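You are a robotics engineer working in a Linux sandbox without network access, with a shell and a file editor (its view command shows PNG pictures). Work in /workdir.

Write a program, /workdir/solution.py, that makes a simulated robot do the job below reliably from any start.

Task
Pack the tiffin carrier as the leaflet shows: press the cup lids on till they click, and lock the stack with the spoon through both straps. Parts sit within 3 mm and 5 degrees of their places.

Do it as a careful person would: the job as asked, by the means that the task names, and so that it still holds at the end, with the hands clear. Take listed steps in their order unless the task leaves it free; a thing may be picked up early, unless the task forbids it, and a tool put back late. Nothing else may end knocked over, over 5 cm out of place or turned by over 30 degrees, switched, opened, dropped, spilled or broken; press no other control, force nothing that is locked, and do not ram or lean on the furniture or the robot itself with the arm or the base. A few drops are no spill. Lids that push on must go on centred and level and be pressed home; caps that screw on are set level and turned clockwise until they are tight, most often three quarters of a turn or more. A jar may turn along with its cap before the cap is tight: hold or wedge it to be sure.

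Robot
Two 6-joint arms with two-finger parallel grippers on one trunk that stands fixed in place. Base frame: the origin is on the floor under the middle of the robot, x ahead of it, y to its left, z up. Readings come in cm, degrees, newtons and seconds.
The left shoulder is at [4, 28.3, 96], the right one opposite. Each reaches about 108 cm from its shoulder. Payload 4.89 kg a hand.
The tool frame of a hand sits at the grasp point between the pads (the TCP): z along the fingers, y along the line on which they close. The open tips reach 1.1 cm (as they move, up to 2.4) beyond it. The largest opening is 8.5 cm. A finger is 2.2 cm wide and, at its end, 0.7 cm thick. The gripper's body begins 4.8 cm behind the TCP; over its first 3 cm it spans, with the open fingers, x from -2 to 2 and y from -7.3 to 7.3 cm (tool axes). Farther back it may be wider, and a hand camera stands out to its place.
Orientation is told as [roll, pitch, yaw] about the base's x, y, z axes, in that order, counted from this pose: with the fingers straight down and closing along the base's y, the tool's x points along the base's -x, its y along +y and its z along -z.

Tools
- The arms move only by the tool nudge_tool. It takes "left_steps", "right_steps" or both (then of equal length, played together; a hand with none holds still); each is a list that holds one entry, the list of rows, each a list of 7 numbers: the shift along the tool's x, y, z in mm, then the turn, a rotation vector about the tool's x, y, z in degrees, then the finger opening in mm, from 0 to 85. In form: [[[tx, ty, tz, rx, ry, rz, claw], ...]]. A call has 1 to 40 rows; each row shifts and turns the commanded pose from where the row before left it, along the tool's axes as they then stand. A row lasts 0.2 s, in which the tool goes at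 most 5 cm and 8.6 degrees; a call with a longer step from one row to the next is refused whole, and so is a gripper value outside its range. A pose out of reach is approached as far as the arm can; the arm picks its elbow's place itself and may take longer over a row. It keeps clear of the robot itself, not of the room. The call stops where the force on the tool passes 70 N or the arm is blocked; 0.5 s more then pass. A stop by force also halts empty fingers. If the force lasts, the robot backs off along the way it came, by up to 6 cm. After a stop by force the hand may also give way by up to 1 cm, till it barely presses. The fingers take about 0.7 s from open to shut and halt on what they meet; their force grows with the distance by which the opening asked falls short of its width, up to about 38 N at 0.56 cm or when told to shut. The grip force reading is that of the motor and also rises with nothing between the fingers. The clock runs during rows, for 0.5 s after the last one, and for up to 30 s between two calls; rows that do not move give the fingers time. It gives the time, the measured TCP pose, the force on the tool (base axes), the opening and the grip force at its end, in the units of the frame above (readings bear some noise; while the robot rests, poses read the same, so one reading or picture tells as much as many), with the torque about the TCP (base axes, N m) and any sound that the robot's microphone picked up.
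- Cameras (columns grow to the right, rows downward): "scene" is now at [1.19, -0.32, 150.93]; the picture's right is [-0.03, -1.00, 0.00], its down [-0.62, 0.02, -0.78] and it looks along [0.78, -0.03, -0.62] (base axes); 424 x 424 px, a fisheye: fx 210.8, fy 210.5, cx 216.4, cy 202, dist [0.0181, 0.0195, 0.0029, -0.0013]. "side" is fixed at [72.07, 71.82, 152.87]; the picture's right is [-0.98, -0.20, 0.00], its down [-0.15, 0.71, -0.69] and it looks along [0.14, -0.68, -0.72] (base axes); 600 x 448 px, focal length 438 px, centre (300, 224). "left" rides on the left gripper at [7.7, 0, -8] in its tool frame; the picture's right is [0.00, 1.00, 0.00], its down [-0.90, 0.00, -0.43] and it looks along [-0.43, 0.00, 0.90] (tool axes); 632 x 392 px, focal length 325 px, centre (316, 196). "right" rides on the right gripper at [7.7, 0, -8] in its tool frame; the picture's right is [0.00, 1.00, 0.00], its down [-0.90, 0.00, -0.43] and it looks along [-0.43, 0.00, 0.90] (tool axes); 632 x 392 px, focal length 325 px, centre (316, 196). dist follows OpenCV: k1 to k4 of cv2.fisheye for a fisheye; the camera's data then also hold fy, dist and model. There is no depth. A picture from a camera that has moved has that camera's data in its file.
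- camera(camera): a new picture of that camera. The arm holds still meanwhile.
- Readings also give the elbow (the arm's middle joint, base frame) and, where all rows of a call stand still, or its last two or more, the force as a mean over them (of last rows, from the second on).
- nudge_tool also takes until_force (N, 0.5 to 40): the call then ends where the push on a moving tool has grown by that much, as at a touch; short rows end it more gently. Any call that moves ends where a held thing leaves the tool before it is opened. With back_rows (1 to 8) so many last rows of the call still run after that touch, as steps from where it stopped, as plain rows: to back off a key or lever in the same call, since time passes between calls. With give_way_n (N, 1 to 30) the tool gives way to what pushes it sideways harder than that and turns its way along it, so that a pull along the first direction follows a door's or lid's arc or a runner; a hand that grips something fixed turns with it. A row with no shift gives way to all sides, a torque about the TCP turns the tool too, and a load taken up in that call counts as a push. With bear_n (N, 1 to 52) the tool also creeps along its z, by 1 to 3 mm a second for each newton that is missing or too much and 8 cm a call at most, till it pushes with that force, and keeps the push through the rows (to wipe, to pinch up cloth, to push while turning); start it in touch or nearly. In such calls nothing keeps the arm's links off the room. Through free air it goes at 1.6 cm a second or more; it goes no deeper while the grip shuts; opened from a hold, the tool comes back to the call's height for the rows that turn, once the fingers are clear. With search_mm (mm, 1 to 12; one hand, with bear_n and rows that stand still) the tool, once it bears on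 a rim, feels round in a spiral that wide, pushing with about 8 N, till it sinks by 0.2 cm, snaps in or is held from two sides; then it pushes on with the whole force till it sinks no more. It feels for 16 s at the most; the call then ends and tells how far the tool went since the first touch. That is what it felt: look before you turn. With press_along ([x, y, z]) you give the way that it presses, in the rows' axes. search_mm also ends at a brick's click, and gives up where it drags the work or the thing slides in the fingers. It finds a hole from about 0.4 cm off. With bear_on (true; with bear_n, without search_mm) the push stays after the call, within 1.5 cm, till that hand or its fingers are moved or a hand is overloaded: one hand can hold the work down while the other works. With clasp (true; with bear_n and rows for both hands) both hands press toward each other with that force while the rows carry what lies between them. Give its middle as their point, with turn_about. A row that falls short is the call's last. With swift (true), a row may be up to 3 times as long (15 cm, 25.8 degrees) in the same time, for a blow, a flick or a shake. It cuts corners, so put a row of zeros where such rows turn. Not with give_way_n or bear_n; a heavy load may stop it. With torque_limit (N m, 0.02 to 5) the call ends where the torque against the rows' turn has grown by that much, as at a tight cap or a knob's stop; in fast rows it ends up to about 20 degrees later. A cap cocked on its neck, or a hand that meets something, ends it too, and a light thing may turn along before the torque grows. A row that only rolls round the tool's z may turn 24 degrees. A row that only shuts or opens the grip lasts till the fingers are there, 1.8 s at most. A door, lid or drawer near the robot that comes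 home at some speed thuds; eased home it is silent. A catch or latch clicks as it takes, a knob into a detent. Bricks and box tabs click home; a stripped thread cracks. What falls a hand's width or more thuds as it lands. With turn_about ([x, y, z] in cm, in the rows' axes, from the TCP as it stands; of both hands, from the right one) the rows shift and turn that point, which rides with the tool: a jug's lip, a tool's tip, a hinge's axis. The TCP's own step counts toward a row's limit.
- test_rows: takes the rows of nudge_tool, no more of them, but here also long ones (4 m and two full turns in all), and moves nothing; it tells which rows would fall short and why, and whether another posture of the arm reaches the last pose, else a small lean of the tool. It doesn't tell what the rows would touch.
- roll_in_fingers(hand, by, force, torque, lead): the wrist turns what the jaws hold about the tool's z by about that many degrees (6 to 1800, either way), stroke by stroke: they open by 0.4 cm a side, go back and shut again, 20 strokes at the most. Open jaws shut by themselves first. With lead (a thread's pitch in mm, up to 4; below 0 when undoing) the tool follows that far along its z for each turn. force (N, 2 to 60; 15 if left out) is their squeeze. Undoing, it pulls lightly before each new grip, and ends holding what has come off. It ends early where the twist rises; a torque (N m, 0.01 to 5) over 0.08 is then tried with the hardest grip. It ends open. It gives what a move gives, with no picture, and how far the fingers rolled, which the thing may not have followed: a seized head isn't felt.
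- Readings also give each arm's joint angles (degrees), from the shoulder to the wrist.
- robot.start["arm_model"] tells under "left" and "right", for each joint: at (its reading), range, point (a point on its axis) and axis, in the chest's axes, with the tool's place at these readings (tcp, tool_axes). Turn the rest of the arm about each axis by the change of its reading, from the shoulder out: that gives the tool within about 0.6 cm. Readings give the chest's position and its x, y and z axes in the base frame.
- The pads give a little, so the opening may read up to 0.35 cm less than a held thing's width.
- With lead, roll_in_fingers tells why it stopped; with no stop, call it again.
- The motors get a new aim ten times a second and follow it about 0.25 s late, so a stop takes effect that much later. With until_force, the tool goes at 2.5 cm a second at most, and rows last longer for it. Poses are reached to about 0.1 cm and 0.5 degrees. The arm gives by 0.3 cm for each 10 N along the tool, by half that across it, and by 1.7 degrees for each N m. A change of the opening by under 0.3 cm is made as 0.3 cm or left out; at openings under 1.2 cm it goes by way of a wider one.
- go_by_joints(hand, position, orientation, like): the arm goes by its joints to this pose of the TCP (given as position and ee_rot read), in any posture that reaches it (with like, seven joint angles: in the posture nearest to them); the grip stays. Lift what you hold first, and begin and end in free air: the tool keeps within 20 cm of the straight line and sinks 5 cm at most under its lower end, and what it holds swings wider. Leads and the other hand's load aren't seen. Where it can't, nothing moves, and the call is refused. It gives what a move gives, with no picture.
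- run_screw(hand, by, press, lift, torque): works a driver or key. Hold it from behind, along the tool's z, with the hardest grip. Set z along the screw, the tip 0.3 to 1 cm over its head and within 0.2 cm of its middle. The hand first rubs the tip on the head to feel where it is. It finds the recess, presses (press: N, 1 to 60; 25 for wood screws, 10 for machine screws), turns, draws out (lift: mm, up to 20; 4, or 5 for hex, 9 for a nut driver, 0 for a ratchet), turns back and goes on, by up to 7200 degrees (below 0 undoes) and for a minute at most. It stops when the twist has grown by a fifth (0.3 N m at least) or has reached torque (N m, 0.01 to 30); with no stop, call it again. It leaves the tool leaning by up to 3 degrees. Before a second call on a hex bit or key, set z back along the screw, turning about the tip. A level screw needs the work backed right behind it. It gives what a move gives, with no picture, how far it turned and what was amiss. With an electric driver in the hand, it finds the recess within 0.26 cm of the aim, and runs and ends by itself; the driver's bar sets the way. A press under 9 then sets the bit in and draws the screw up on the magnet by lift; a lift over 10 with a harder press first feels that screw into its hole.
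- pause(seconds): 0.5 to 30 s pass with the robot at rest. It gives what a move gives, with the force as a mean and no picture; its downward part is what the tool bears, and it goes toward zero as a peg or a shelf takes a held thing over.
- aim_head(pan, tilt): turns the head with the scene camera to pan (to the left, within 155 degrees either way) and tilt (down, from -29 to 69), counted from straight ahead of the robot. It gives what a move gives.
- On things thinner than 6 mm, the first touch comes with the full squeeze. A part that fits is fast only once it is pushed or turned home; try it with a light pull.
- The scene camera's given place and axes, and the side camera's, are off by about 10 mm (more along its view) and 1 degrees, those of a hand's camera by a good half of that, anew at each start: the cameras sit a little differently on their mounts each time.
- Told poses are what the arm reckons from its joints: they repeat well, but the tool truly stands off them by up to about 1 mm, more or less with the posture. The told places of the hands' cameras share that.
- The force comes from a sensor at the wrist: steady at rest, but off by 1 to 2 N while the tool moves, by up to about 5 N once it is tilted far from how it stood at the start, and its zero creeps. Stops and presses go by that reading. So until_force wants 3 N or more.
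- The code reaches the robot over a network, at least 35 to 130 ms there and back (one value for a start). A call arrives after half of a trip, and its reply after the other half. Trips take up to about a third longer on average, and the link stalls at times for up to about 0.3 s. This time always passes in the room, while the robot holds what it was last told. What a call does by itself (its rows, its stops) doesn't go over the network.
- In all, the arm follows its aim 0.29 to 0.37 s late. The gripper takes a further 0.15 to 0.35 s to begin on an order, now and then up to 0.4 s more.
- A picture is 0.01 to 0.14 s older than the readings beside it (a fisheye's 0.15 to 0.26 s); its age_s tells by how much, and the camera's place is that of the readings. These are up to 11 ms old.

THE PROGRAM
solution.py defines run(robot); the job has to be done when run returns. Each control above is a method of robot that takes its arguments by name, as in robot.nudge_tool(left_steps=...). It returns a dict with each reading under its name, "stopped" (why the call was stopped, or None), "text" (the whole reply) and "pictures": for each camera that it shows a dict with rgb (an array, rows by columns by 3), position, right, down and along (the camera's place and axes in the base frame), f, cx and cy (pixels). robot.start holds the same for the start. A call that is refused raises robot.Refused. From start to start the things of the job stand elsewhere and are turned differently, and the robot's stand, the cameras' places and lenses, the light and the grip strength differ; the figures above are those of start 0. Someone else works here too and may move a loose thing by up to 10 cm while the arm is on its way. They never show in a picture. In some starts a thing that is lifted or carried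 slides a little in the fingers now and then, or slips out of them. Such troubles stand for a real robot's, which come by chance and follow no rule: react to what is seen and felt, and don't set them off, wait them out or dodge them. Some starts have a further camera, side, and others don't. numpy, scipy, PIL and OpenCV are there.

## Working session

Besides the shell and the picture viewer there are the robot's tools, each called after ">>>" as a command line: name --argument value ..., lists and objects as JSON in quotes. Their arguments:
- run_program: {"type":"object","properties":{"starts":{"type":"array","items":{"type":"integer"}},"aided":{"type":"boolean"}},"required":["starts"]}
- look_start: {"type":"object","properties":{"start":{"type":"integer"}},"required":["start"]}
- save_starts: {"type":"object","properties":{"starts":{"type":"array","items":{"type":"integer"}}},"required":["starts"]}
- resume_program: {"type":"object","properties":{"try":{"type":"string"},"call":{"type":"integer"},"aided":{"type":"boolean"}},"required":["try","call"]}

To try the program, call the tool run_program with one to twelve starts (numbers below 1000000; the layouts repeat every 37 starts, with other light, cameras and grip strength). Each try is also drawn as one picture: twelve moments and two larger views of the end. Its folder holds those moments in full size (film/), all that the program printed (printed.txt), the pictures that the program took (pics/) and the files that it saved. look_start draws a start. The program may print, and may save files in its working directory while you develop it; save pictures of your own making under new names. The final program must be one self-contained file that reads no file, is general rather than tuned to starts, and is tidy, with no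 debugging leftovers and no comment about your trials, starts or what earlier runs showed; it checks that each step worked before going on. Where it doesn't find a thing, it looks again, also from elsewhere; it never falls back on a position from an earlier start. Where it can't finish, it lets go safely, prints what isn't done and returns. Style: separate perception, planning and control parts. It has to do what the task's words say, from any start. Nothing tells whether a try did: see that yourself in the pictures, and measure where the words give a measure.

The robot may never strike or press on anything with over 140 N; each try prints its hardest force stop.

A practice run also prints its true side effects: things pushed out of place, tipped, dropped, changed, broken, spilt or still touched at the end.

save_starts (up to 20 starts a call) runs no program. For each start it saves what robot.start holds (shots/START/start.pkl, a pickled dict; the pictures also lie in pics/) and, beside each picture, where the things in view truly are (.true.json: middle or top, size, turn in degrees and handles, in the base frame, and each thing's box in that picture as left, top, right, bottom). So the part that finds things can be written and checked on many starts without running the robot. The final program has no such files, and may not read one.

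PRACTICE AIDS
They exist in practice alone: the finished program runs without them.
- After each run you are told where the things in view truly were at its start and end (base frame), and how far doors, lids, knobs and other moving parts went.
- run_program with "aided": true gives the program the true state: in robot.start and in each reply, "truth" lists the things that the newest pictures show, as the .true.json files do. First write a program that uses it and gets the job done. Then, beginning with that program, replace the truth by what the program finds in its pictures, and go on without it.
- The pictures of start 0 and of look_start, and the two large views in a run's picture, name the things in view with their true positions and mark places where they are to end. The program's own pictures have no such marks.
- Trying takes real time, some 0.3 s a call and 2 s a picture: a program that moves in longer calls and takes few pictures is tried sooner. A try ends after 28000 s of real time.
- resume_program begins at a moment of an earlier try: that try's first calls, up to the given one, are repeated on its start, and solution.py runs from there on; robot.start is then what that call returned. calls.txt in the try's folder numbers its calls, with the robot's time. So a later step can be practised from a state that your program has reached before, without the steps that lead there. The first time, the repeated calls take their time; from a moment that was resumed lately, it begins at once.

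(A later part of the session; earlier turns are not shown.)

```bash
cd /workdir && ls -la . src dev && cat build.sh && cat dev/resume.sh && wc -l src/*
```

```text
.:
total 124
drwxr-xr-x  8 agent agent  4096 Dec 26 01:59 .
drwxr-xr-x 22 root  root   4096 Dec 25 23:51 ..
-rwxr-xr-x  1 agent agent   175 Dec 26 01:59 build.sh
drwxr-xr-x  2 agent agent  4096 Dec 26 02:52 dev
drwxr-xr-x  2 agent agent  4096 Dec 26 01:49 pics
drwxr-xr-x 45 agent agent  4096 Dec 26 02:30 runs
drwxr-xr-x 39 agent agent  4096 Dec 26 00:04 shots
-rw-r--r--  1 agent agent 83549 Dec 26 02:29 solution.py
drwxr-xr-x  2 agent agent  4096 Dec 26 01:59 src
drwxr-xr-x  3 agent agent  4096 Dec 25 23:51 start0
-rw-r--r--  1 agent agent   762 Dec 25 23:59 tools_summ.py

dev:
total 136
drwxr-xr-x 2 agent agent 4096 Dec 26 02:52 .
drwxr-xr-x 8 agent agent 4096 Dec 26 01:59 ..
-rw-r--r-- 1 agent agent 2152 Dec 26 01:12 boards_part.py
-rw-r--r-- 1 agent agent 3220 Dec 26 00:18 calib_test.py
-rw-r--r-- 1 agent agent  667 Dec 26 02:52 calls.py
-rw-r--r-- 1 agent agent  766 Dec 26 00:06 cam.py
-rw-r--r-- 1 agent agent 3199 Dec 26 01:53 data.py
-rw-r--r-- 1 agent agent 1501 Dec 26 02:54 data2.py
-rw-r--r-- 1 agent agent 2165 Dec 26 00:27 e1.py
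-rw-r--r-- 1 agent agent 2030 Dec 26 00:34 e2.py
-rw-r--r-- 1 agent agent 1112 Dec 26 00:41 e3.py
-rw-r--r-- 1 agent agent 2436 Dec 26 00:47 e4.py
-rw-r--r-- 1 agent agent 3051 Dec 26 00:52 e5.py
-rw-r--r-- 1 agent agent 1420 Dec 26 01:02 e6.py
-rw-r--r-- 1 agent agent 1567 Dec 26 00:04 lib0.py
-rw-r--r-- 1 agent agent 6139 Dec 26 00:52 lib1.py
-rw-r--r-- 1 agent agent  659 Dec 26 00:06 mont.py
-rwxr-xr-x 1 agent agent  152 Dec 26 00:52 o.sh
-rw-r--r-- 1 agent agent 2653 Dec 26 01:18 prof.py
-rw-r--r-- 1 agent agent  419 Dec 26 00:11 rec.py
-rwxr-xr-x 1 agent agent  349 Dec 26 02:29 resume.sh
-rw-r--r-- 1 agent agent  550 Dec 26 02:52 show.py
-rw-r--r-- 1 agent agent 2982 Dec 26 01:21 survey.py
-rw-r--r-- 1 agent agent 2833 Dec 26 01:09 t_boards.py
-rw-r--r-- 1 agent agent 1116 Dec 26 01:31 t_calib.py
-rw-r--r-- 1 agent agent 1935 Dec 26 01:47 t_find.py
-rw-r--r-- 1 agent agent 1580 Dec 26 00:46 t_hand.py
-rw-r--r-- 1 agent agent  425 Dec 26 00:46 t_hand2.py
-rw-r--r-- 1 agent agent 2054 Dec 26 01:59 t_plan.py
-rw-r--r-- 1 agent agent 6114 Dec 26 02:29 trace.py
-rw-r--r-- 1 agent agent  233 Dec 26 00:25 wrap.py
-rw-r--r-- 1 agent agent  778 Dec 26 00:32 zoom.py

src:
total 96
drwxr-xr-x 2 agent agent  4096 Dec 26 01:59 .
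drwxr-xr-x 8 agent agent  4096 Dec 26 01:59 ..
-rw-r--r-- 1 agent agent  2873 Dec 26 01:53 p1_geometry.py
-rw-r--r-- 1 agent agent 15012 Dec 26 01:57 p2_models.py
-rw-r--r-- 1 agent agent 21585 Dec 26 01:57 p3_perception.py
-rw-r--r-- 1 agent agent 17469 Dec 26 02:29 p4_planning.py
-rw-r--r-- 1 agent agent  5596 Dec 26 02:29 p5_control.py
-rw-r--r-- 1 agent agent 14900 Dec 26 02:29 p6_job.py
#!/bin/bash
cd /workdir; cat src/p[1-6]*.py > solution.py; for f in "$@"; do cat dev/$f.py >> solution.py; done; python3 -c "import ast;ast.parse(open('solution.py').read())"
#!/bin/bash
# resume.sh RUN CALL [extra dev files]: build with the state that RUN had at CALL
cd /workdir; r=$1; c=$2; shift 2; ./build.sh trace "$@"
python3 - $r $c >> solution.py <<'P'
import sys,pickle
log,S=pickle.load(open(f'/workdir/runs/{sys.argv[1]}/log2.pkl','rb'))
print('_RESUME='+repr([s[1] for s in S if s[0]==int(sys.argv[2])][-1]))
P
  118 src/p1_geometry.py
  333 src/p2_models.py
  426 src/p3_perception.py
  355 src/p4_planning.py
  128 src/p5_control.py
  339 src/p6_job.py
 1699 total
```

```bash
cd /workdir && cat src/p1*.py src/p2*.py
```

```text
"""Pack the tiffin carrier as its leaflet shows and lock it with the spoon.

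The file has six parts: geometry, models of the things and of the robot, perception, planning,
control, and the job that ties them together. Lengths are in cm, angles in degrees, forces in
newtons. A pose is a 4 x 4 matrix.
"""
import functools
import itertools
from dataclasses import dataclass, field, replace

import cv2
import numpy as np
from scipy.spatial.transform import Rotation

# ======================================================================================
# Geometry
# ======================================================================================

X, Y, UP = np.eye(3)
FINGERS_DOWN = np.diag([-1.0, 1.0, -1.0])


def norm(v):
    return np.linalg.norm(v, axis=-1)


def unit(v):
    v = np.asarray(v, float)
    return v / (norm(v)[..., None] + 1e-12)


def heading(angle):
    """Level unit vector(s) at this angle from x."""
    a = np.radians(angle)
    return np.stack([np.cos(a), np.sin(a), np.zeros_like(a)], -1)


def bearing(v):
    return np.degrees(np.arctan2(v[1], v[0]))


def wrapped(angle, period=360):
    return (angle + period / 2) % period - period / 2


def angle_between(a, b):
    return np.degrees(np.arccos(np.clip(unit(a) @ unit(b), -1, 1)))


def rotation(vector):
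    return Rotation.from_rotvec(vector, degrees=True).as_matrix()


def rotation_vector(matrix):
    return Rotation.from_matrix(matrix).as_rotvec(degrees=True)


def pose(position=(0, 0, 0), axes=np.eye(3)):
    T = np.eye(4)
    T[:3, :3], T[:3, 3] = axes, position
    return T


def turned(axis, angle):
    return pose(axes=rotation(unit(axis) * angle))


def level_pose(position, yaw=0.0):
    return pose(position) @ turned(UP, yaw)


def inverse(T):
    return pose(-T[:3, :3].T @ T[:3, 3], T[:3, :3].T)


def shifted(T, offset):
    return pose(T[:3, 3] + offset, T[:3, :3])


def apply(T, points):
    return np.asarray(points, float) @ T[:3, :3].T + T[:3, 3]


def place_of(T):
    return T[:3, 3]


def yaw_of(T):
    return bearing(T[:3, 0])


def tilt_of(T):
    return angle_between(T[:3, 2], UP)


def aligned(T, axis):
    """T, turned about its origin by the least that brings its z onto the axis."""
    swing = unit(np.cross(T[:3, 2], axis)) * angle_between(T[:3, 2], axis)
    return pose(place_of(T), rotation(swing) @ T[:3, :3])


def nudged(T, step):
    """T after a shift along and a turn about its own axes, given as six numbers."""
    return T @ pose(step[:3], rotation(step[3:]))


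def step_of(T):
    return np.append(place_of(T), rotation_vector(T[:3, :3]))


def between(A, B, share):
    swing = rotation_vector(A[:3, :3].T @ B[:3, :3])
    position = (1 - share) * place_of(A) + share * place_of(B)
    return pose(position, A[:3, :3] @ rotation(share * swing))


def grid(*axes):
    return np.stack(np.meshgrid(*axes, indexing="ij"), -1)


# ======================================================================================
# Models: the parts and the robot
# ======================================================================================

TABLE_HEIGHT = 74.0
BOARD_SIZE, BOARD_THICKNESS, BOARD_SPACING = 31.0, 1.6, 61.0
SKIN = 0.04  # solids are this much smaller when they hide things, so that their own edges show


@dataclass
class Ring:
    """A solid of revolution between two radii and two heights."""
    inner: float
    outer: float
    low: float
    high: float
    frame: np.ndarray = field(default_factory=pose)

    def hides(self, eye, points):
        start = apply(inverse(self.frame), eye)
        ray = (points - eye) @ self.frame[:3, :3]
        ends = (np.array([[self.low + SKIN], [self.high - SKIN]]) - start[2]) / (ray[:, 2] + 1e-9)
        enter, leave = np.maximum(ends.min(0), 0), np.minimum(ends.max(0), 1)
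        nearest = np.clip(-(ray[:, :2] @ start[:2]) / (norm(ray[:, :2]) ** 2 + 1e-9), enter, leave)
        radius = norm(start[:2] + np.array([nearest, enter, leave])[..., None] * ray[:, :2])
        outside_bore = radius[1:].max(0) > self.inner + SKIN
        return (enter < leave) & (radius[0] < self.outer - SKIN) & outside_bore

    def surface(self):
        rims = [(self.outer, z) for z in steps(self.low, self.high, 0.7)]
        rims += [(r, self.high) for r in steps(self.inner, self.outer, 0.7)[:-1]]
        circles = [r * heading(steps(0, 360, 25 / max(r, 0.3))) + z * UP for r, z in rims]
        return apply(self.frame, np.vstack(circles))

    def distance(self, points):
        local = apply(inverse(self.frame), points)
        radius, height = norm(local[:, :2]), local[:, 2]
        sideways = np.maximum(radius - self.outer, (self.inner or -np.inf) - radius)
        return signed_length(np.column_stack([sideways, np.maximum(self.low - height, height - self.high)]))


@dataclass
class Box:
    low: tuple
    high: tuple
    frame: np.ndarray = field(default_factory=pose)

    def hides(self, eye, points):
        start = apply(inverse(self.frame), eye)
        ray = (points - eye) @ self.frame[:3, :3]
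        ends = (np.add([[self.low], [self.high]], [[[SKIN]], [[-SKIN]]]) - start) / (ray + 1e-9)
        return np.maximum(ends.min(0).max(1), 0) < np.minimum(ends.max(0).min(1), 1)

    def surface(self):
        points = grid(*(steps(a, b, 0.7) for a, b in zip(self.low, self.high)))
        return apply(self.frame, points.reshape(-1, 3))

    def distance(self, points):
        local = apply(inverse(self.frame), points)
        return signed_length(np.maximum(self.low - local, local - self.high))


def signed_length(excess):
    """Distance from a box, given how far beyond its faces a point is; below 0 inside."""
    return norm(np.maximum(excess, 0)) + np.minimum(excess.max(-1), 0)


def steps(first, last, longest):
    return np.linspace(first, last, int(np.ceil(abs(last - first) / longest - 1e-9)) + 1)


# An edge is an array of samples: a point, the edge's direction there, and a radius. Where the
# radius isn't zero, the edge is the outline of a round body with the point on its axis.

def edge(points, directions, radius=0.0):
    directions = np.broadcast_to(unit(directions), points.shape)
    return np.column_stack([points, directions, np.full(len(points), radius)])


def circle(radius, height, count=None):
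    count = count or int(16 + 7 * radius)
    angles = np.arange(count) * 360 / count
    return edge(radius * heading(angles) + height * UP, heading(angles + 90))


def line(start, end, spacing=0.5, radius=0.0):
    start, run = np.array(start, float), np.subtract(end, start)
    count = max(1, round(norm(run) / spacing))
    return edge(start + np.outer((np.arange(count) + 0.5) / count, run), run, radius)


def polyline(corners, spacing=0.5):
    return np.vstack([line(a, b, spacing) for a, b in zip(corners, corners[1:])])


def rectangle(x0, x1, y0, y1, z, spacing=0.5):
    return polyline([(x0, y0, z), (x1, y0, z), (x1, y1, z), (x0, y1, z), (x0, y0, z)], spacing)


def outline(start, end, radius, spacing=0.5):
    return np.vstack([line(start, end, spacing, radius), line(end, start, spacing, radius)])


def bead(radius, height, thickness):
    """Both outlines of a rolled rim."""
    core = circle(radius, height)
    return np.vstack([edge(core[:, :3], sign * core[:, 3:6], thickness) for sign in (-1, 1)])


def moved(T, samples):
    return np.column_stack([apply(T, samples[:, :3]), samples[:, 3:6] @ T[:3, :3].T, samples[:, 6]])


class Shape:
    """A kind of part. Its origin lies under its middle, level with its foot."""

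    def __init__(self, name, edges, solids, period=0, leans=(), rests=(0, BOARD_THICKNESS),
                 patch=None, food=False, doubts=(), least_score=0.35):
        self.name, self.edges, self.solids = name, np.vstack(edges), solids
        self.period = period  # turn about z after which it looks the same; 0 if it is round
        self.leans = leans  # tilts at which it rests when it hangs over a board's edge
        self.rests = rests  # heights over the table at which it may lie level
        self.patch, self.food = patch, food  # a circle on its top, and whether that shows food or steel
        self.doubts = doubts  # moves that hardly change how it looks from afar
        self.least_score = least_score  # that a find must have to be believed
        self.surface = np.vstack([solid.surface() for solid in solids])
        self.height = self.surface[:, 2].max()
        self.radius = norm(self.surface[:, :2]).max()
        self.size = np.hypot(self.radius, self.height / 2)


def tin_shape(name, height, floor):
    """An open tin with a rounded rim; floor is the radius and height of what is seen inside it."""
    edges = [bead(5.96, height - 0.14, 0.15), circle(*floor), circle(6.08, 0.5),
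             outline(0.5 * UP, (height - 0.3) * UP, 6.08)]
    return Shape(name, edges, [Ring(5.8, 6.1, 0.5, height - 0.14), Ring(5.9, 6.02, 0.5, height),
                                Ring(0, 5.8, 0, floor[1])],
                 leans=[15], patch=circle(3, floor[1]), food=floor[1] > 1, least_score=0.45)


def cup_shape():
    edges = [circle(2.35, 3), circle(2.04, 3), circle(2.35, 0), outline(0 * UP, 3 * UP, 2.35)]
    return Shape("cup", edges, [Ring(2.04, 2.35, 0, 3), Ring(0, 2.04, 0, 1.8)], leans=[25, 38],
                 patch=circle(0.8, 1.9), food=True)


def lid_shape():
    edges = [circle(2.46, 0.7), circle(0.48, 2.2, 12),
             outline(1.0 * UP, 2.0 * UP, 0.7, 0.3), circle(0.7, 1.95, 12)]
    solids = [Ring(0, 1.9, 0, 0.5), Ring(0, 2.45, 0.5, 0.72), Ring(0, 0.7, 0.72, 1.97),
              Ring(0, 0.5, 1.9, 2.2)]
    return Shape("lid", edges, solids, leans=[25, 38, 51], patch=circle(1.7, 0.75))


def divider_shape():
    edges, solids = [circle(0.6, 3.6, 12), outline(2 * UP, 3.6 * UP, 0.63, 0.4)], [Ring(0, 0.63, 0, 3.6)]
    for angle, y in itertools.product((90, 210, 330), (-0.12, 0.12)):
        side = polyline([(0.7, y, 2), (5.65, y, 2), (5.65, y, 0), (0.7, y, 0)])
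        edges.append(moved(turned(UP, angle), side))
    solids += [Box((0, -0.12, 0), (5.65, 0.12, 2), turned(UP, angle)) for angle in (90, 210, 330)]
    return Shape("divider", edges, solids, period=120, leans=[20])


def dumpling_shape():
    edges = [edge(np.tile(1.8 * UP, (40, 1)), heading(np.arange(40) * 9.0), 1.95)]
    solids = [Ring(0, 1.3, 0, 3.6), Ring(0, 1.9, 0.9, 2.7)]
    return Shape("dumpling", edges, solids, patch=circle(0.7, 3.6), food=True)


def frame_shape():
    edges = [circle(6.27, 0.95), circle(5.82, 0.95), circle(6.25, 0)]
    solids = [Ring(0, 6.25, 0, 0.4), Ring(5.82, 6.25, 0, 0.95)]
    for sign in (-1, 1):
        for x in (6.25 * sign, 6.55 * sign):
            edges.append(polyline([(x, -1, 1), (x, -1, 17.9), (x, -0.55, 18.5), (x, 0.55, 18.5),
                                   (x, 1, 17.9), (x, 1, 1)], 0.7))
        solids.append(Box((6.4 * sign - 0.15, -1, 0), (6.4 * sign + 0.15, 1, 18.5)))
    return Shape("frame", edges, solids, period=180, rests=[0],
                 doubts=[turned(UP, angle) for angle in range(0, 180, 4)], least_score=0.42)


def handle_shape():
    along_x = pose([0, 0, 4.7]) @ turned(Y, 90)
    edges = [rectangle(-7.4, 7.4, -1.7, 1.7, 0.3), outline((-3, 0, 4.7), (3, 0, 4.7), 0.8),
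             *(rectangle(x - 0.22, x + 0.22, -1.15, 1.15, 0.3) for x in (-6.4, 6.4))]
    solids = [Box((-7.4, -1.7, 0), (7.4, 1.7, 0.3)), Ring(0, 0.8, -3, 3, along_x)]
    return Shape("handle", edges, solids, period=180, rests=(0, 1.6, 2.4), least_score=0.5)


def spoon_shape():
    angles = np.linspace(-150, 150, 24)
    bowl = edge(heading(angles) * [2.13, 1.6, 0] + [8.62, 0, 0.3], heading(angles + 90) * [2.13, 1.6, 0])
    stem = polyline([(6.4, -0.5, 0.3), (-9.55, -0.5, 0.3), (-10.75, -0.2, 0.3), (-10.75, 0.2, 0.3),
                     (-9.55, 0.5, 0.3), (6.4, 0.5, 0.3)])
    solids = [Box((-10.75, -0.5, 0), (6.5, 0.5, 0.3)), Ring(0, 1.6, 0, 0.3, pose([8.62, 0, 0]))]
    return Shape("spoon", [stem, bowl], solids, period=360, rests=(0.2, 1.8, 2.8), least_score=0.58,
                 doubts=[level_pose(shift * X, yaw) for shift in steps(-6, 6, 0.5) for yaw in (0, 180)])


def board_shape(depth, width):
    x, y = depth / 2, width / 2
    board = Shape("board", [rectangle(-x, x, -y, y, BOARD_THICKNESS, 1.0)],
                  [Box((-x, -y, 1.5), (x, y, BOARD_THICKNESS))], period=180, rests=[0],
                  doubts=[pose(shift * way) for shift in steps(-3, 3, 0.4) for way in (X, Y)])
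    board.surface = rectangle(-x, x, -y, y, BOARD_THICKNESS)[:, :3]
    return board


def joined(name, base, top, seat, **options):
    """The shape of base with top fixed to it at the pose seat."""
    solids = [replace(solid, frame=seat @ solid.frame) for solid in top.solids]
    return Shape(name, [base.edges, moved(seat, top.edges)], [*base.solids, *solids], **options)


FRAME, CUP, LID, DIVIDER = frame_shape(), cup_shape(), lid_shape(), divider_shape()
DUMPLING, HANDLE, SPOON = dumpling_shape(), handle_shape(), spoon_shape()
DEEP_TIN = tin_shape("deep tin", 6.0, (5.7, 0.45))
BREAD_TIN = tin_shape("flatbread tin", 3.6, (5.56, 1.1))
COVER = tin_shape("cover", 2.0, (5.7, 0.45))
LID_SEAT = pose(2.55 * UP)
CLOSED_CUP = joined("closed cup", CUP, LID, LID_SEAT)
BOARDS = board_shape(32.4, 30), board_shape(30, 30)


@dataclass(eq=False)
class Part:
    shape: Shape
    pose: np.ndarray
    score: float = 0.0  # how well the pictures bore this pose out, from 0 to 1
    redness: float = 0.0  # of a cup's relish

    @property
    def place(self):
        return place_of(self.pose)

    @property
    def middle(self):
        return apply(self.pose, self.shape.height / 2 * UP)

    @property
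    def surface(self):
        return apply(self.pose, self.shape.surface)

    def hides(self, eye, points):
        back = inverse(self.pose)
        eye, points = apply(back, eye), apply(back, points)
        return np.any([solid.hides(eye, points) for solid in self.shape.solids], axis=0)


# The robot. MOUNT is the pose of a hand's camera in the tool frame.

ARM_BASE = {"left": np.array([6.0, 42.0, 96.0]), "right": np.array([6.0, -42.0, 96.0])}
MOUNT = pose([7.7, 0, -8], np.array([[0, 1, 0], [-0.9027, 0, -0.4303], [-0.4303, 0, 0.9027]]).T)
WIDE_OPEN = 8.5
LONGEST_REACH, WIDEST_ROLL, WRIST_RADIUS = 79.3, 168, 7.0


def fingertip(width):
    """How far the fingertips reach beyond the TCP at this opening."""
    return np.sqrt(5.75 ** 2 - (width / 2 - 0.57) ** 2) - 3.3


def finger_boxes(width):
    """Boxes round the finger on the +y side: half its size in x, then its span in y and z."""
    inner, tip, share = width / 2, fingertip(width), width / WIDE_OPEN
    knee_y, knee_z = 6.3 + share, -6.35 - 2.4 * share
    boxes = [(half, inner, inner + thickness, tip - far, tip - near) for half, thickness, near, far in (
        (1.1, 0.73, 0, 3.8), (0.7, 1.28, 0.65, 4.6), (1.25, 1.05, 3.82, 5.8), (1.25, 1.33, 4.1, 5.8),
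        (1.2, 2.85, 4.4, 5.8), (1.2, 3.1, 4.7, 5.8))]
    boxes += [(1.6, 0, max(inner + 0.9, 1.6), -8.5, tip - 5.7), (1.95, 0, max(inner, 2.0), -8.5, -5.2)]
    for k in range(3):
        boxes.append((1.25 + 0.05 * k, 0, np.interp(k + 1, (0, 3), (inner + 3.1, knee_y)),
                      knee_z - 1.2, np.interp(k, (0, 3), (tip - 4.9, knee_z + 0.9))))
    return [((-x, y0, z0), (x, y1, z1)) for x, y0, y1, z0, z1 in boxes]


@functools.cache
def hand_boxes(width):
    """Low and high corners of boxes round the +y half of the hand, with its camera and wrist."""
    body = [((-3, 0, -10), (3, 3.8, -5.2)), ((-3.8, 0, -22), (3.8, 2.2, -9)),
            ((-2.2, 0, -22), (2.2, 3.8, -9)), ((-3.1, 0, -22), (3.1, 3.1, -9)),
            ((6.6, 0, -12), (9.5, 1.5, -8.8)), ((3, 0, -13.2), (7, 1, -10.5)),
            ((-5.5, 0, -12.5), (-3, 1.65, -8.6))]
    return np.moveaxis(np.array(finger_boxes(width) + body, float), 1, 0)


@functools.cache
def hand_corners(width):
    half = np.vstack([grid(*zip(low, high)).reshape(-1, 3) for low, high in zip(*hand_boxes(width))])
    return np.vstack([half, half * [1, -1, 1]])


@dataclass
class Posture:
    reach: float  # from the shoulder to the forearm's end
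    roll: float  # of the last joint
    swing: float  # of the first joint
    wrist: np.ndarray  # middles of balls that enclose the wrist and the forearm's end

    @property
    def possible(self):
        return self.reach < LONGEST_REACH and abs(self.roll) < WIDEST_ROLL


def posture(side, tool):
    """How the arm stands, elbow up, with its tool at this pose."""
    offset = 13.4 if side == "right" else -13.4
    wrist = place_of(tool) - 24.2 * tool[:3, 2]
    outward = wrist - ARM_BASE[side]
    swing = bearing(outward) - np.degrees(np.arcsin(np.clip(offset / norm(outward[:2]), -1, 1)))
    across = heading(swing + 90)
    link = unit(np.cross(tool[:3, 2], across))
    forearm_end = wrist - 10 * link - offset * across
    roll = np.degrees(np.arctan2(tool[:3, 1] @ link, -tool[:3, 0] @ link))
    balls = np.array([wrist, wrist - 10 * link, forearm_end])
    return Posture(norm(forearm_end - ARM_BASE[side]), roll, swing, balls)


def pad_edges(width):
    """The edges of the pads that the hand's camera sees, and a step to the bright side of each."""
    face, tip = width / 2, fingertip(width)
    near, far, root = face + 0.15, face + 0.68, tip - 3.79
    edges = [(line((1.1, near, root), (1.1, near, tip - 0.5), 0.2), Y),
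             (line((1.1, far, root), (1.1, far, tip - 1.3), 0.2), -Y),
             (line((1.1, near + 0.1, root), (1.1, far - 0.1, root), 0.04), UP),
             (line((-1.1, face, root), (-1.1, face, tip - 0.5), 0.2), -X),
             (line((-0.6, face, tip), (0.6, face, tip), 0.08), UP)]
    samples = np.vstack([samples for samples, _ in edges])
    brighter = np.vstack([np.tile(0.1 * way, (len(samples), 1)) for samples, way in edges])
    mirror = np.diag([1.0, -1.0, 1.0, 1.0])
    return np.vstack([samples, moved(mirror, samples)]), np.vstack([brighter, apply(mirror, brighter)])
```

```bash
cd /workdir && cat src/p3*.py
```

```text
# ======================================================================================
# Perception
# ======================================================================================

class Lens:
    """How a hand's camera truly sits on its mount, as against how it is told to sit."""

    def __init__(self):
        self.correction = np.eye(4)
        self.zoom = 0.0  # per cent by which the focal length is longer than told


class View:
    """A picture of a hand's camera, with its edges."""

    def __init__(self, picture, lens, width):
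        axes = np.array([picture[key] for key in ("right", "down", "along")]).T
        self.told = pose(picture["position"], Rotation.from_matrix(axes).as_matrix())
        self.tool = self.told @ inverse(MOUNT)
        self.lens, self.width = lens, width
        self.held = None  # the part between the fingers, which hides what is behind it
        self.rgb = np.float32(picture["rgb"])
        self.told_focal = picture["f"]
        self.centre = np.array([picture["cx"], picture["cy"]]) - 0.5
        self.gradient = gradient_tensor(self.rgb)
        self.mask_fingers()

    @property
    def camera(self):
        return self.told @ self.lens.correction

    @property
    def focal(self):
        return self.told_focal * (1 + self.lens.zoom / 100)

    def pixels(self, local):
        return self.centre + self.focal * local[..., :2] / np.maximum(local[..., 2:], 0.5)

    def project(self, points):
        return self.pixels(apply(inverse(self.camera), points))

    def mask_fingers(self):
        free = np.ones(self.rgb.shape[:2], np.uint8)
        for (low, high), sign in itertools.product(finger_boxes(self.width), (-1, 1)):
            corners = grid(*zip(low, high)).reshape(-1, 3) * [1, sign, 1]
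            hull = cv2.convexHull(np.int32(self.project(apply(self.tool, corners))))
            cv2.fillConvexPoly(free, hull, 0)
        self.free = cv2.erode(free, np.ones((7, 7), np.uint8), borderValue=0)

    def shows(self, points, blockers=()):
        """Which of the points are in the picture, with nothing in front of them."""
        local = apply(inverse(self.camera), points)
        seen = (local[:, 2] > 2) & (sample(self.free, self.pixels(local)[None], cv2.INTER_NEAREST)[0] > 0)
        eye = place_of(self.camera)
        sight = unit(points.mean(0) - eye)
        spread = norm(points - points.mean(0)).max()
        for part in blockers:
            if norm(np.cross(part.middle - eye, sight)) < part.shape.size + spread:
                seen &= ~part.hides(eye, points)
        return seen


def sample(image, pixels, interpolation=cv2.INTER_LINEAR):
    return cv2.remap(image, np.float32(pixels), None, interpolation)


def gradient_tensor(rgb):
    """Squared colour gradient (xx, xy, yy), scaled so that 1 is a faint but real edge."""
    smooth = cv2.GaussianBlur(np.sqrt(rgb + 10), (0, 0), 0.8)
    gx, gy = (cv2.Scharr(smooth, cv2.CV_32F, *order) / 32 for order in ((1, 0), (0, 1)))
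    tensor = np.stack([(gx * gx).sum(2), (gx * gy).sum(2), (gy * gy).sum(2)], -1)
    grain = np.median(tensor[::3, ::3, 0] + tensor[::3, ::3, 2])
    return tensor / np.float32(6 * grain + (0.008 * smooth.mean()) ** 2)


def edge_points(samples, eye):
    """Where the samples of an edge are when they are seen from the eye."""
    points, directions, radii = samples[:, :3], samples[:, 3:6], samples[:, 6:]
    towards = eye - points
    towards = towards - directions * (towards * directions).sum(1, keepdims=True)
    sine = np.minimum(radii / (norm(towards)[:, None] + 1e-9), 0.99)
    towards = unit(towards)
    return points + radii * (sine * towards + np.sqrt(1 - sine ** 2) * np.cross(directions, towards))


@dataclass
class Matches:
    """Edge samples, each with the edge in the picture that lies nearest to it."""
    points: np.ndarray
    slopes: np.ndarray  # pixels across the edge for each cm that the point moves
    offsets: np.ndarray  # pixels to the picture's edge
    weights: np.ndarray
    quality: np.ndarray

    def jacobian(self, T):
        """How the offsets shrink with a shift along and a turn about the axes of T."""
        slopes = self.slopes @ T[:3, :3]
        return np.hstack([slopes, np.radians(np.cross(apply(inverse(T), self.points), slopes))])

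    def lens_jacobian(self, view):
        """How the offsets grow with a shift and a turn of the camera, and with its zoom."""
        J = self.jacobian(view.camera)
        return np.column_stack([J, J[:, 2] * apply(inverse(view.camera), self.points)[:, 2] / 100])


def match_edges(view, samples, slack):
    """Search across each sample, about as far as slack (cm), for an edge that runs its way."""
    camera = view.camera
    points = edge_points(samples, place_of(camera))
    local = apply(inverse(camera), points)
    scale = view.focal / np.maximum(local[:, 2], 2)
    normals = unit(np.cross(local, samples[:, 3:6] @ camera[:3, :3])[:, :2])
    spread = np.maximum(slack * scale, 1.0)[:, None]
    reach = int(min(2.5 * spread.max(), 45)) + 2
    across = np.arange(-reach, reach + 1.0)
    tensor = sample(view.gradient, view.pixels(local)[:, None] + across[:, None] * normals[:, None])
    nx, ny = normals[:, :1], normals[:, 1:]
    energy = nx * nx * tensor[..., 0] + 2 * nx * ny * tensor[..., 1] + ny * ny * tensor[..., 2]
    strength = np.sqrt(np.maximum(energy, 0))
    before, here, after = strength[:, :-2], strength[:, 1:-1], strength[:, 2:]
    parallel = np.clip(4 * (energy / (tensor[..., 0] + tensor[..., 2] + 1e-6))[:, 1:-1] - 2.8, 0, 1)
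    evidence = (here >= before) * (here > after) * parallel * here ** 2 / (here ** 2 + 1)
    offsets = across[1:-1] + np.clip((after - before) / (4 * here - 2 * before - 2 * after + 1e-6), -1, 1)
    weights = evidence * np.exp(-0.5 * (offsets / spread) ** 2)
    offsets = (weights * offsets).sum(1) / (weights.sum(1) + 1e-9)
    quality = weights.max(1)
    depthwise = -(normals * local[:, :2]).sum(1) / np.maximum(local[:, 2], 2)
    slopes = scale[:, None] * np.column_stack([normals, depthwise]) @ camera[:3, :3].T
    return Matches(points, slopes, offsets, quality / (4 * spread[:, 0] ** 2), quality)


def visible_samples(part, view, others=()):
    """Which samples of a part's edges the view shows."""
    samples = moved(part.pose, part.shape.edges)
    eye = place_of(view.camera)
    points = edge_points(samples, eye)
    end_on = norm(np.cross(unit(points - eye), samples[:, 3:6])) < 0.25
    return view.shows(points, [part, *others, *filter(None, [view.held])]) & ~end_on


def leeway(shape, across=2.0, height=2.0, tilt=20.0, yaw=20.0):
    """How far a fit may stray from its first guess, along and about the part's own axes."""
    return np.array([across, across, height, tilt, tilt, yaw if shape.period else 0.01])


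def fit(part, views, freedom, others=(), slack=0.4, pivot=np.eye(4)):
    """The part at the pose near its present one that best suits the edges in the views.

    The freedom counts along and about the axes of pivot, a pose in the part's own frame.
    """
    part = replace(part)
    guess, stiffness = part.pose @ pivot, np.diag(np.asarray(freedom, float) ** -2)
    schedule = np.geomspace(slack, 0.06, 4 + int(2 * np.log2(slack / 0.06)))
    for round_, spread in enumerate(schedule):
        if round_ in (0, len(schedule) // 2):
            seen = [(view, visible_samples(part, view, others)) for view in views]
            seen = [(view, chosen) for view, chosen in seen if chosen.sum() >= 8]
        samples, here = moved(part.pose, part.shape.edges), part.pose @ pivot
        matches = [match_edges(view, samples[chosen], spread) for view, chosen in seen]
        normal, pull = stiffness.copy(), stiffness @ step_of(inverse(here) @ guess)
        for match in matches:
            J = match.jacobian(here)
            weighted = J.T * match.weights * max(1.0, spread / 0.1) ** 2
            normal += weighted @ J
            pull += weighted @ match.offsets
        part.pose = nudged(here, np.linalg.solve(normal, pull)) @ inverse(pivot)
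    count = sum(len(match.quality) for match in matches)
    part.score = sum(match.quality.sum() for match in matches) / (count + 10)
    return part


def pad_matches(view, slack):
    return match_edges(view, moved(view.tool, pad_edges(view.width)[0]), slack)


def calibrate_by_pads(views):
    """Find the camera's place on the hand from the pads, which stand still in all its views."""
    brightness = np.mean([np.log(view.rgb.sum(2) + 10) for view in views], axis=0)
    samples, brighter = (array[::3] for array in pad_edges(views[0].width))
    sides = [apply(inverse(MOUNT), samples[:, :3] + sign * brighter) for sign in (1, -1)]
    shifts = grid(*[steps(-2.0, 2.0, 0.08)] * 2, steps(-4.0, 4.0, 0.1)).reshape(-1, 3)
    contrast = []
    for some in np.array_split(shifts, 16):
        light, dark = (sample(brightness, views[0].pixels(side - some[:, None])) for side in sides)
        contrast.append((np.clip(light - dark, -0.4, 0.4) * (np.minimum(light, dark) > 0)).mean(1))
    views[0].lens.correction = pose(shifts[np.concatenate(contrast).argmax()])
    calibrate(views, [], slack=0.12)


def calibrate(views, parts, slack=0.5):
    """Adjust the lens of the views till they agree on the pads and on the parts."""
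    lens = views[0].lens
    stiffness = np.diag(np.array([1.0, 1.0, 1.0, *([0.7] * 4 if parts else [0.01] * 4)]) ** -2)
    for spread in np.geomspace(slack, 0.06, 9):
        parts = [fit(part, views, leeway(part.shape), slack=spread) for part in parts]
        normal = stiffness.copy()
        pull = stiffness @ np.append(step_of(lens.correction), lens.zoom)
        for view in views:
            match = pad_matches(view, min(spread, 0.1))
            J = match.lens_jacobian(view)
            weighted = J.T * match.quality / (2 * len(views))
            normal += weighted @ J
            pull += weighted @ match.offsets
        for part in parts:
            joint, joint_pull = np.zeros((13, 13)), np.zeros(13)
            joint[7:, 7:] = np.diag(leeway(part.shape) ** -2)
            for view in views:
                chosen = visible_samples(part, view)
                if chosen.sum() >= 8:
                    match = match_edges(view, moved(part.pose, part.shape.edges[chosen]), spread)
                    J = np.hstack([match.lens_jacobian(view), match.jacobian(part.pose)])
                    joint += J.T * match.weights @ J
                    joint_pull += J.T * match.weights @ match.offsets
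            coupling = joint[:7, 7:] @ np.linalg.inv(joint[7:, 7:])
            normal += joint[:7, :7] - coupling @ joint[7:, :7]
            pull += joint_pull[:7] - coupling @ joint_pull[7:]
        step = -np.linalg.solve(normal, pull)
        lens.correction, lens.zoom = nudged(lens.correction, step[:6]), lens.zoom + step[6]
        for view in views:
            view.mask_fingers()


class EdgeVolume:
    """The edges of several views, traced back into a block of space over the table."""

    CELL = 0.3

    def __init__(self, views, centre, half_size, height):
        self.count = int(half_size / self.CELL)
        self.origin = centre @ pose([-self.count * self.CELL, -self.count * self.CELL, 0])
        side, levels = 2 * self.count + 1, int(height / self.CELL) + 2
        total = np.zeros((levels, side, side, 7), np.float32)
        for view in views:
            forms = self.edge_forms(view, 0.25 * view.focal / norm(place_of(view.camera) - place_of(centre)))
            to_camera = inverse(view.camera) @ self.origin
            pinhole = np.array([[view.focal, 0, view.centre[0]], [0, view.focal, view.centre[1]], [0, 0, 1]])
            for level in range(levels):
                cells = np.column_stack([to_camera[:3, 1] * self.CELL, to_camera[:3, 0] * self.CELL,
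                                         apply(to_camera, level * self.CELL * UP)])
                total[level] += cv2.warpPerspective(forms, pinhole @ cells, (side, side),
                                                    flags=cv2.INTER_NEAREST | cv2.WARP_INVERSE_MAP)
        forms = total[..., :6] / np.maximum(total[..., 6:], min(3, len(views)))
        self.forms = np.ascontiguousarray(np.moveaxis(forms, -1, 1))

    def edge_forms(self, view, blur):
        """For each pixel, a quadratic form that is high for a direction along the edge seen there."""
        xx, xy, yy = np.moveaxis(view.gradient, -1, 0)
        energy, angle = np.hypot(xx - yy, 2 * xy), np.arctan2(2 * xy, xx - yy) / 2
        size = 100 * np.sqrt(np.minimum(energy, 9e4))
        thin = cv2.Canny(np.int16(size * np.cos(angle)), np.int16(size * np.sin(angle)), 40, 40, L2gradient=True)
        v, u = np.nonzero(thin * view.free)
        rays = np.column_stack([(np.column_stack([u, v]) - view.centre) / view.focal, np.ones(len(u))])
        across = unit(np.cross(rays, heading(np.degrees(angle[v, u]) + 90)))
        along = unit(np.cross(across, rays))
        axes = view.camera[:3, :3].T @ self.origin[:3, :3]
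        strength = 2.5 * blur * energy[v, u] / (energy[v, u] + 1)
        forms = np.zeros((*thin.shape, 7), np.float32)
        forms[v, u, :6] = strength[:, None] * (self.products(along @ axes) - self.products(across @ axes))
        forms = cv2.GaussianBlur(forms, (0, 0), blur)
        forms[..., 6] = view.free
        return forms

    @staticmethod
    def products(v):
        return v[:, [0, 1, 2, 0, 0, 1]] * v[:, [0, 1, 2, 1, 2, 2]] * [1, 1, 1, 2 ** 0.5, 2 ** 0.5, 2 ** 0.5]

    def sweep(self, shape, stance):
        """How well the shape's top edges match at each cell, if it stands like this over the cell."""
        samples, eye = moved(stance, shape.edges), 1000 * UP
        points = edge_points(samples, eye)
        cells = np.round(points / self.CELL).astype(int)
        usable = ~Part(shape, stance).hides(eye, points) & (abs(samples[:, 5]) < 0.8)
        chosen = np.nonzero(usable & (cells[:, 2] >= 0) & (cells[:, 2] < len(self.forms)))[0]
        chosen = chosen[::len(chosen) // 40 + 1]
        side = 2 * self.count + 1
        score = np.zeros((side, side), np.float32)
        for (i, j, level), factors in zip(cells[chosen], self.products(samples[chosen, 3:6])):
            target = score[max(0, -i):side - max(0, i), max(0, -j):side - max(0, j)]
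            for form, factor in zip(self.forms[level], np.float32(factors / len(chosen))):
                if abs(factor) > 0.003:
                    target += factor * form[max(0, i):side + min(0, i), max(0, j):side + min(0, j)]
        return score

    def guesses(self, shape, stances, count, known):
        """The most likely poses of the shape, each at a different spot and none on a known part."""
        scores = np.array([self.sweep(shape, stance) for stance in stances])
        best, found = scores.max(0), []
        for part in known:
            plan = apply(inverse(self.origin) @ part.pose, part.shape.surface)[:, 1::-1] / self.CELL
            cv2.fillConvexPoly(best, cv2.convexHull(np.int32(plan)), -1.0)
        for _ in range(count):
            i, j = np.unravel_index(best.argmax(), best.shape)
            cv2.circle(best, (int(j), int(i)), int(1.2 / self.CELL), -1.0, -1)
            stance = stances[scores[:, i, j].argmax()]
            found.append(self.origin @ shifted(stance, self.CELL * np.array([i, j, 0])))
        return found


def stances_of(shape):
    """The ways in which the shape may lie level, and those in which it may hang over an edge."""
    yaws = np.arange(0, shape.period, 50 / shape.radius) if shape.period else [0]
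    level = [level_pose(height * UP, yaw) for height in shape.rests for yaw in yaws]
    leaning = []
    for lean, way, yaw in itertools.product(shape.leans, range(0, 360, 45), yaws):
        T = turned(heading(way), lean) @ turned(UP, yaw)
        leaning.append(shifted(T, -apply(T, shape.surface)[:, 2].min() * UP))
    return level, leaning


def overlap(a, b):
    """The share of the smaller part's plan that the other part covers."""
    plans = [set(map(tuple, np.round(part.surface[:, :2]))) for part in (a, b)]
    return len(plans[0] & plans[1]) / min(map(len, plans))


def patch_colour(part, views):
    """The colour of the part's top, or None if no view shows it."""
    points = apply(part.pose, part.shape.patch[:, :3])
    colours = np.vstack([sample(view.rgb, view.project(points)[None])[0][view.shows(points, [part])]
                         for view in views])
    return np.median(colours, axis=0) + 4 if len(colours) else None


def looks_right(part, views):
    """Food must be coloured and steel must be grey."""
    if part.shape.patch is None:
        return True
    colour = patch_colour(part, views)
    if colour is None:
        return False
    saturation = np.log(colour.max() / colour.min())
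    return saturation > 0.5 if part.shape.food else saturation < 0.5


def refined(shape, guess, views, known):
    """The part that a rough guess leads to."""
    def support(T):
        return sum(match_edges(view, moved(T, shape.edges), 0.3).quality.sum() for view in views)

    part = Part(shape, guess)
    if shape.doubts:
        part = fit(part, views, leeway(shape, tilt=0.01), known, slack=0.5)
        part.pose = max((part.pose @ doubt for doubt in shape.doubts), key=support)
    return fit(part, views, leeway(shape), known, slack=0.5)


def find_parts(wanted, views, centre, half_size, known=(), tolerance=0.5):
    """Look for the wanted shapes within half_size of centre, a pose on the table top.

    The plain cases are taken first; what is missing then is sought in the space that is left.
    """
    volume = EdgeVolume(views, centre, half_size, 9)
    found, missing = [], list(wanted)
    for thorough in (False, True):
        candidates = []
        for shape in dict.fromkeys(missing):
            count = missing.count(shape) + (7 if thorough else 3)
            least = shape.least_score if thorough else max(shape.least_score, 0.55)
            for stances in filter(None, stances_of(shape)[:1 + thorough]):
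                for guess in volume.guesses(shape, stances, count, [*known, *found]):
                    part = refined(shape, guess, views, [*known, *found])
                    hovering = min(abs(part.surface[:, 2].min() - place_of(centre)[2] - np.array([0, *shape.rests])))
                    if part.score > least and hovering < tolerance and looks_right(part, views):
                        candidates.append(part)
        for part in sorted(candidates, key=lambda part: (part.shape is DUMPLING, -part.score)):
            if part.shape in missing and all(overlap(part, other) < 0.3 for other in [*known, *found]):
                found.append(part)
                missing.remove(part.shape)
    for cup in (part for part in found if part.shape is CUP):
        red, green, _ = patch_colour(cup, views)
        cup.redness = np.log(red / green)
    return found


def colours_at(picture, points):
    """What any camera's picture shows at these points, and whether they are in the picture."""
    axes = np.array([picture[key] for key in ("right", "down", "along")]).T
    local = (points - picture["position"]) @ axes
    if "dist" in picture:
        radius = norm(local[..., :2]) + 1e-9
        angle = np.arctan2(radius, local[..., 2])
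        scale = angle * np.polyval([*picture["dist"][::-1], 1], angle ** 2) / radius
    else:
        scale = 1 / np.maximum(local[..., 2], 1e-3)
    focal = np.array([picture["f"], picture.get("fy", picture["f"])])
    pixels = focal * scale[..., None] * local[..., :2] + [picture["cx"] - 0.5, picture["cy"] - 0.5]
    inside = (pixels >= 0) & (pixels < np.array(picture["rgb"].shape[1::-1]) - 1)
    return sample(np.float32(picture["rgb"]), pixels), inside.all(-1) & (local[..., 2] > 0)


def warmth_at(pictures, points):
    """From -1 for blue to 1 for the colour of wood."""
    total, count = 0.0, 0.0
    for picture in pictures:
        rgb, seen = colours_at(picture, points)
        total += seen * np.clip(2 * np.log((rgb[..., 0] + 8) / (rgb[..., 2] + 8)), -1, 1)
        count += seen
    return np.float32(total / np.maximum(count, 1))


def best_match(pictures, poses, span, pattern):
    """The score and the pose, within span of one of the poses, at which a warmth pattern fits best."""
    spans = [np.arange(-span - size // 2, span + size // 2 + 1) for size in pattern.shape]
    cells, results = grid(*spans, [0])[:, :, 0], []
    for T in poses:
        scores = cv2.matchTemplate(warmth_at(pictures, apply(T, cells)), np.float32(pattern), cv2.TM_CCORR)
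        i, j = np.unravel_index(scores.argmax(), scores.shape)
        results.append((scores.max() / abs(pattern).sum(), T @ pose([i - span, j - span, 0])))
    return max(results, key=lambda result: result[0])


def find_boards(pictures):
    """The two wooden boards, right one first, as parts with a score."""
    x, y = np.moveaxis(abs(grid(np.arange(-19, 20), np.arange(-54, 55))), -1, 0)
    pair = np.where(np.maximum(x, abs(y - BOARD_SPACING / 2)) <= BOARD_SIZE / 2, 1.0, -1.0)
    single = np.where(np.maximum(x, y) <= BOARD_SIZE / 2, 0.6, -1.0)[:, 35:-35]
    ahead = pose([80, 0, TABLE_HEIGHT + BOARD_THICKNESS])
    _, middle = best_match(pictures, [turned(UP, yaw) @ ahead for yaw in range(-90, 91, 3)], 45, pair)
    boards = []
    for shape, offset in zip(BOARDS, (-BOARD_SPACING / 2, BOARD_SPACING / 2)):
        poses = [middle @ level_pose(offset * Y, yaw) for yaw in range(-12, 13)]
        score, top = best_match(pictures, poses, 7, single)
        boards.append(Part(shape, shifted(top, -BOARD_THICKNESS * UP), score))
    return boards
```

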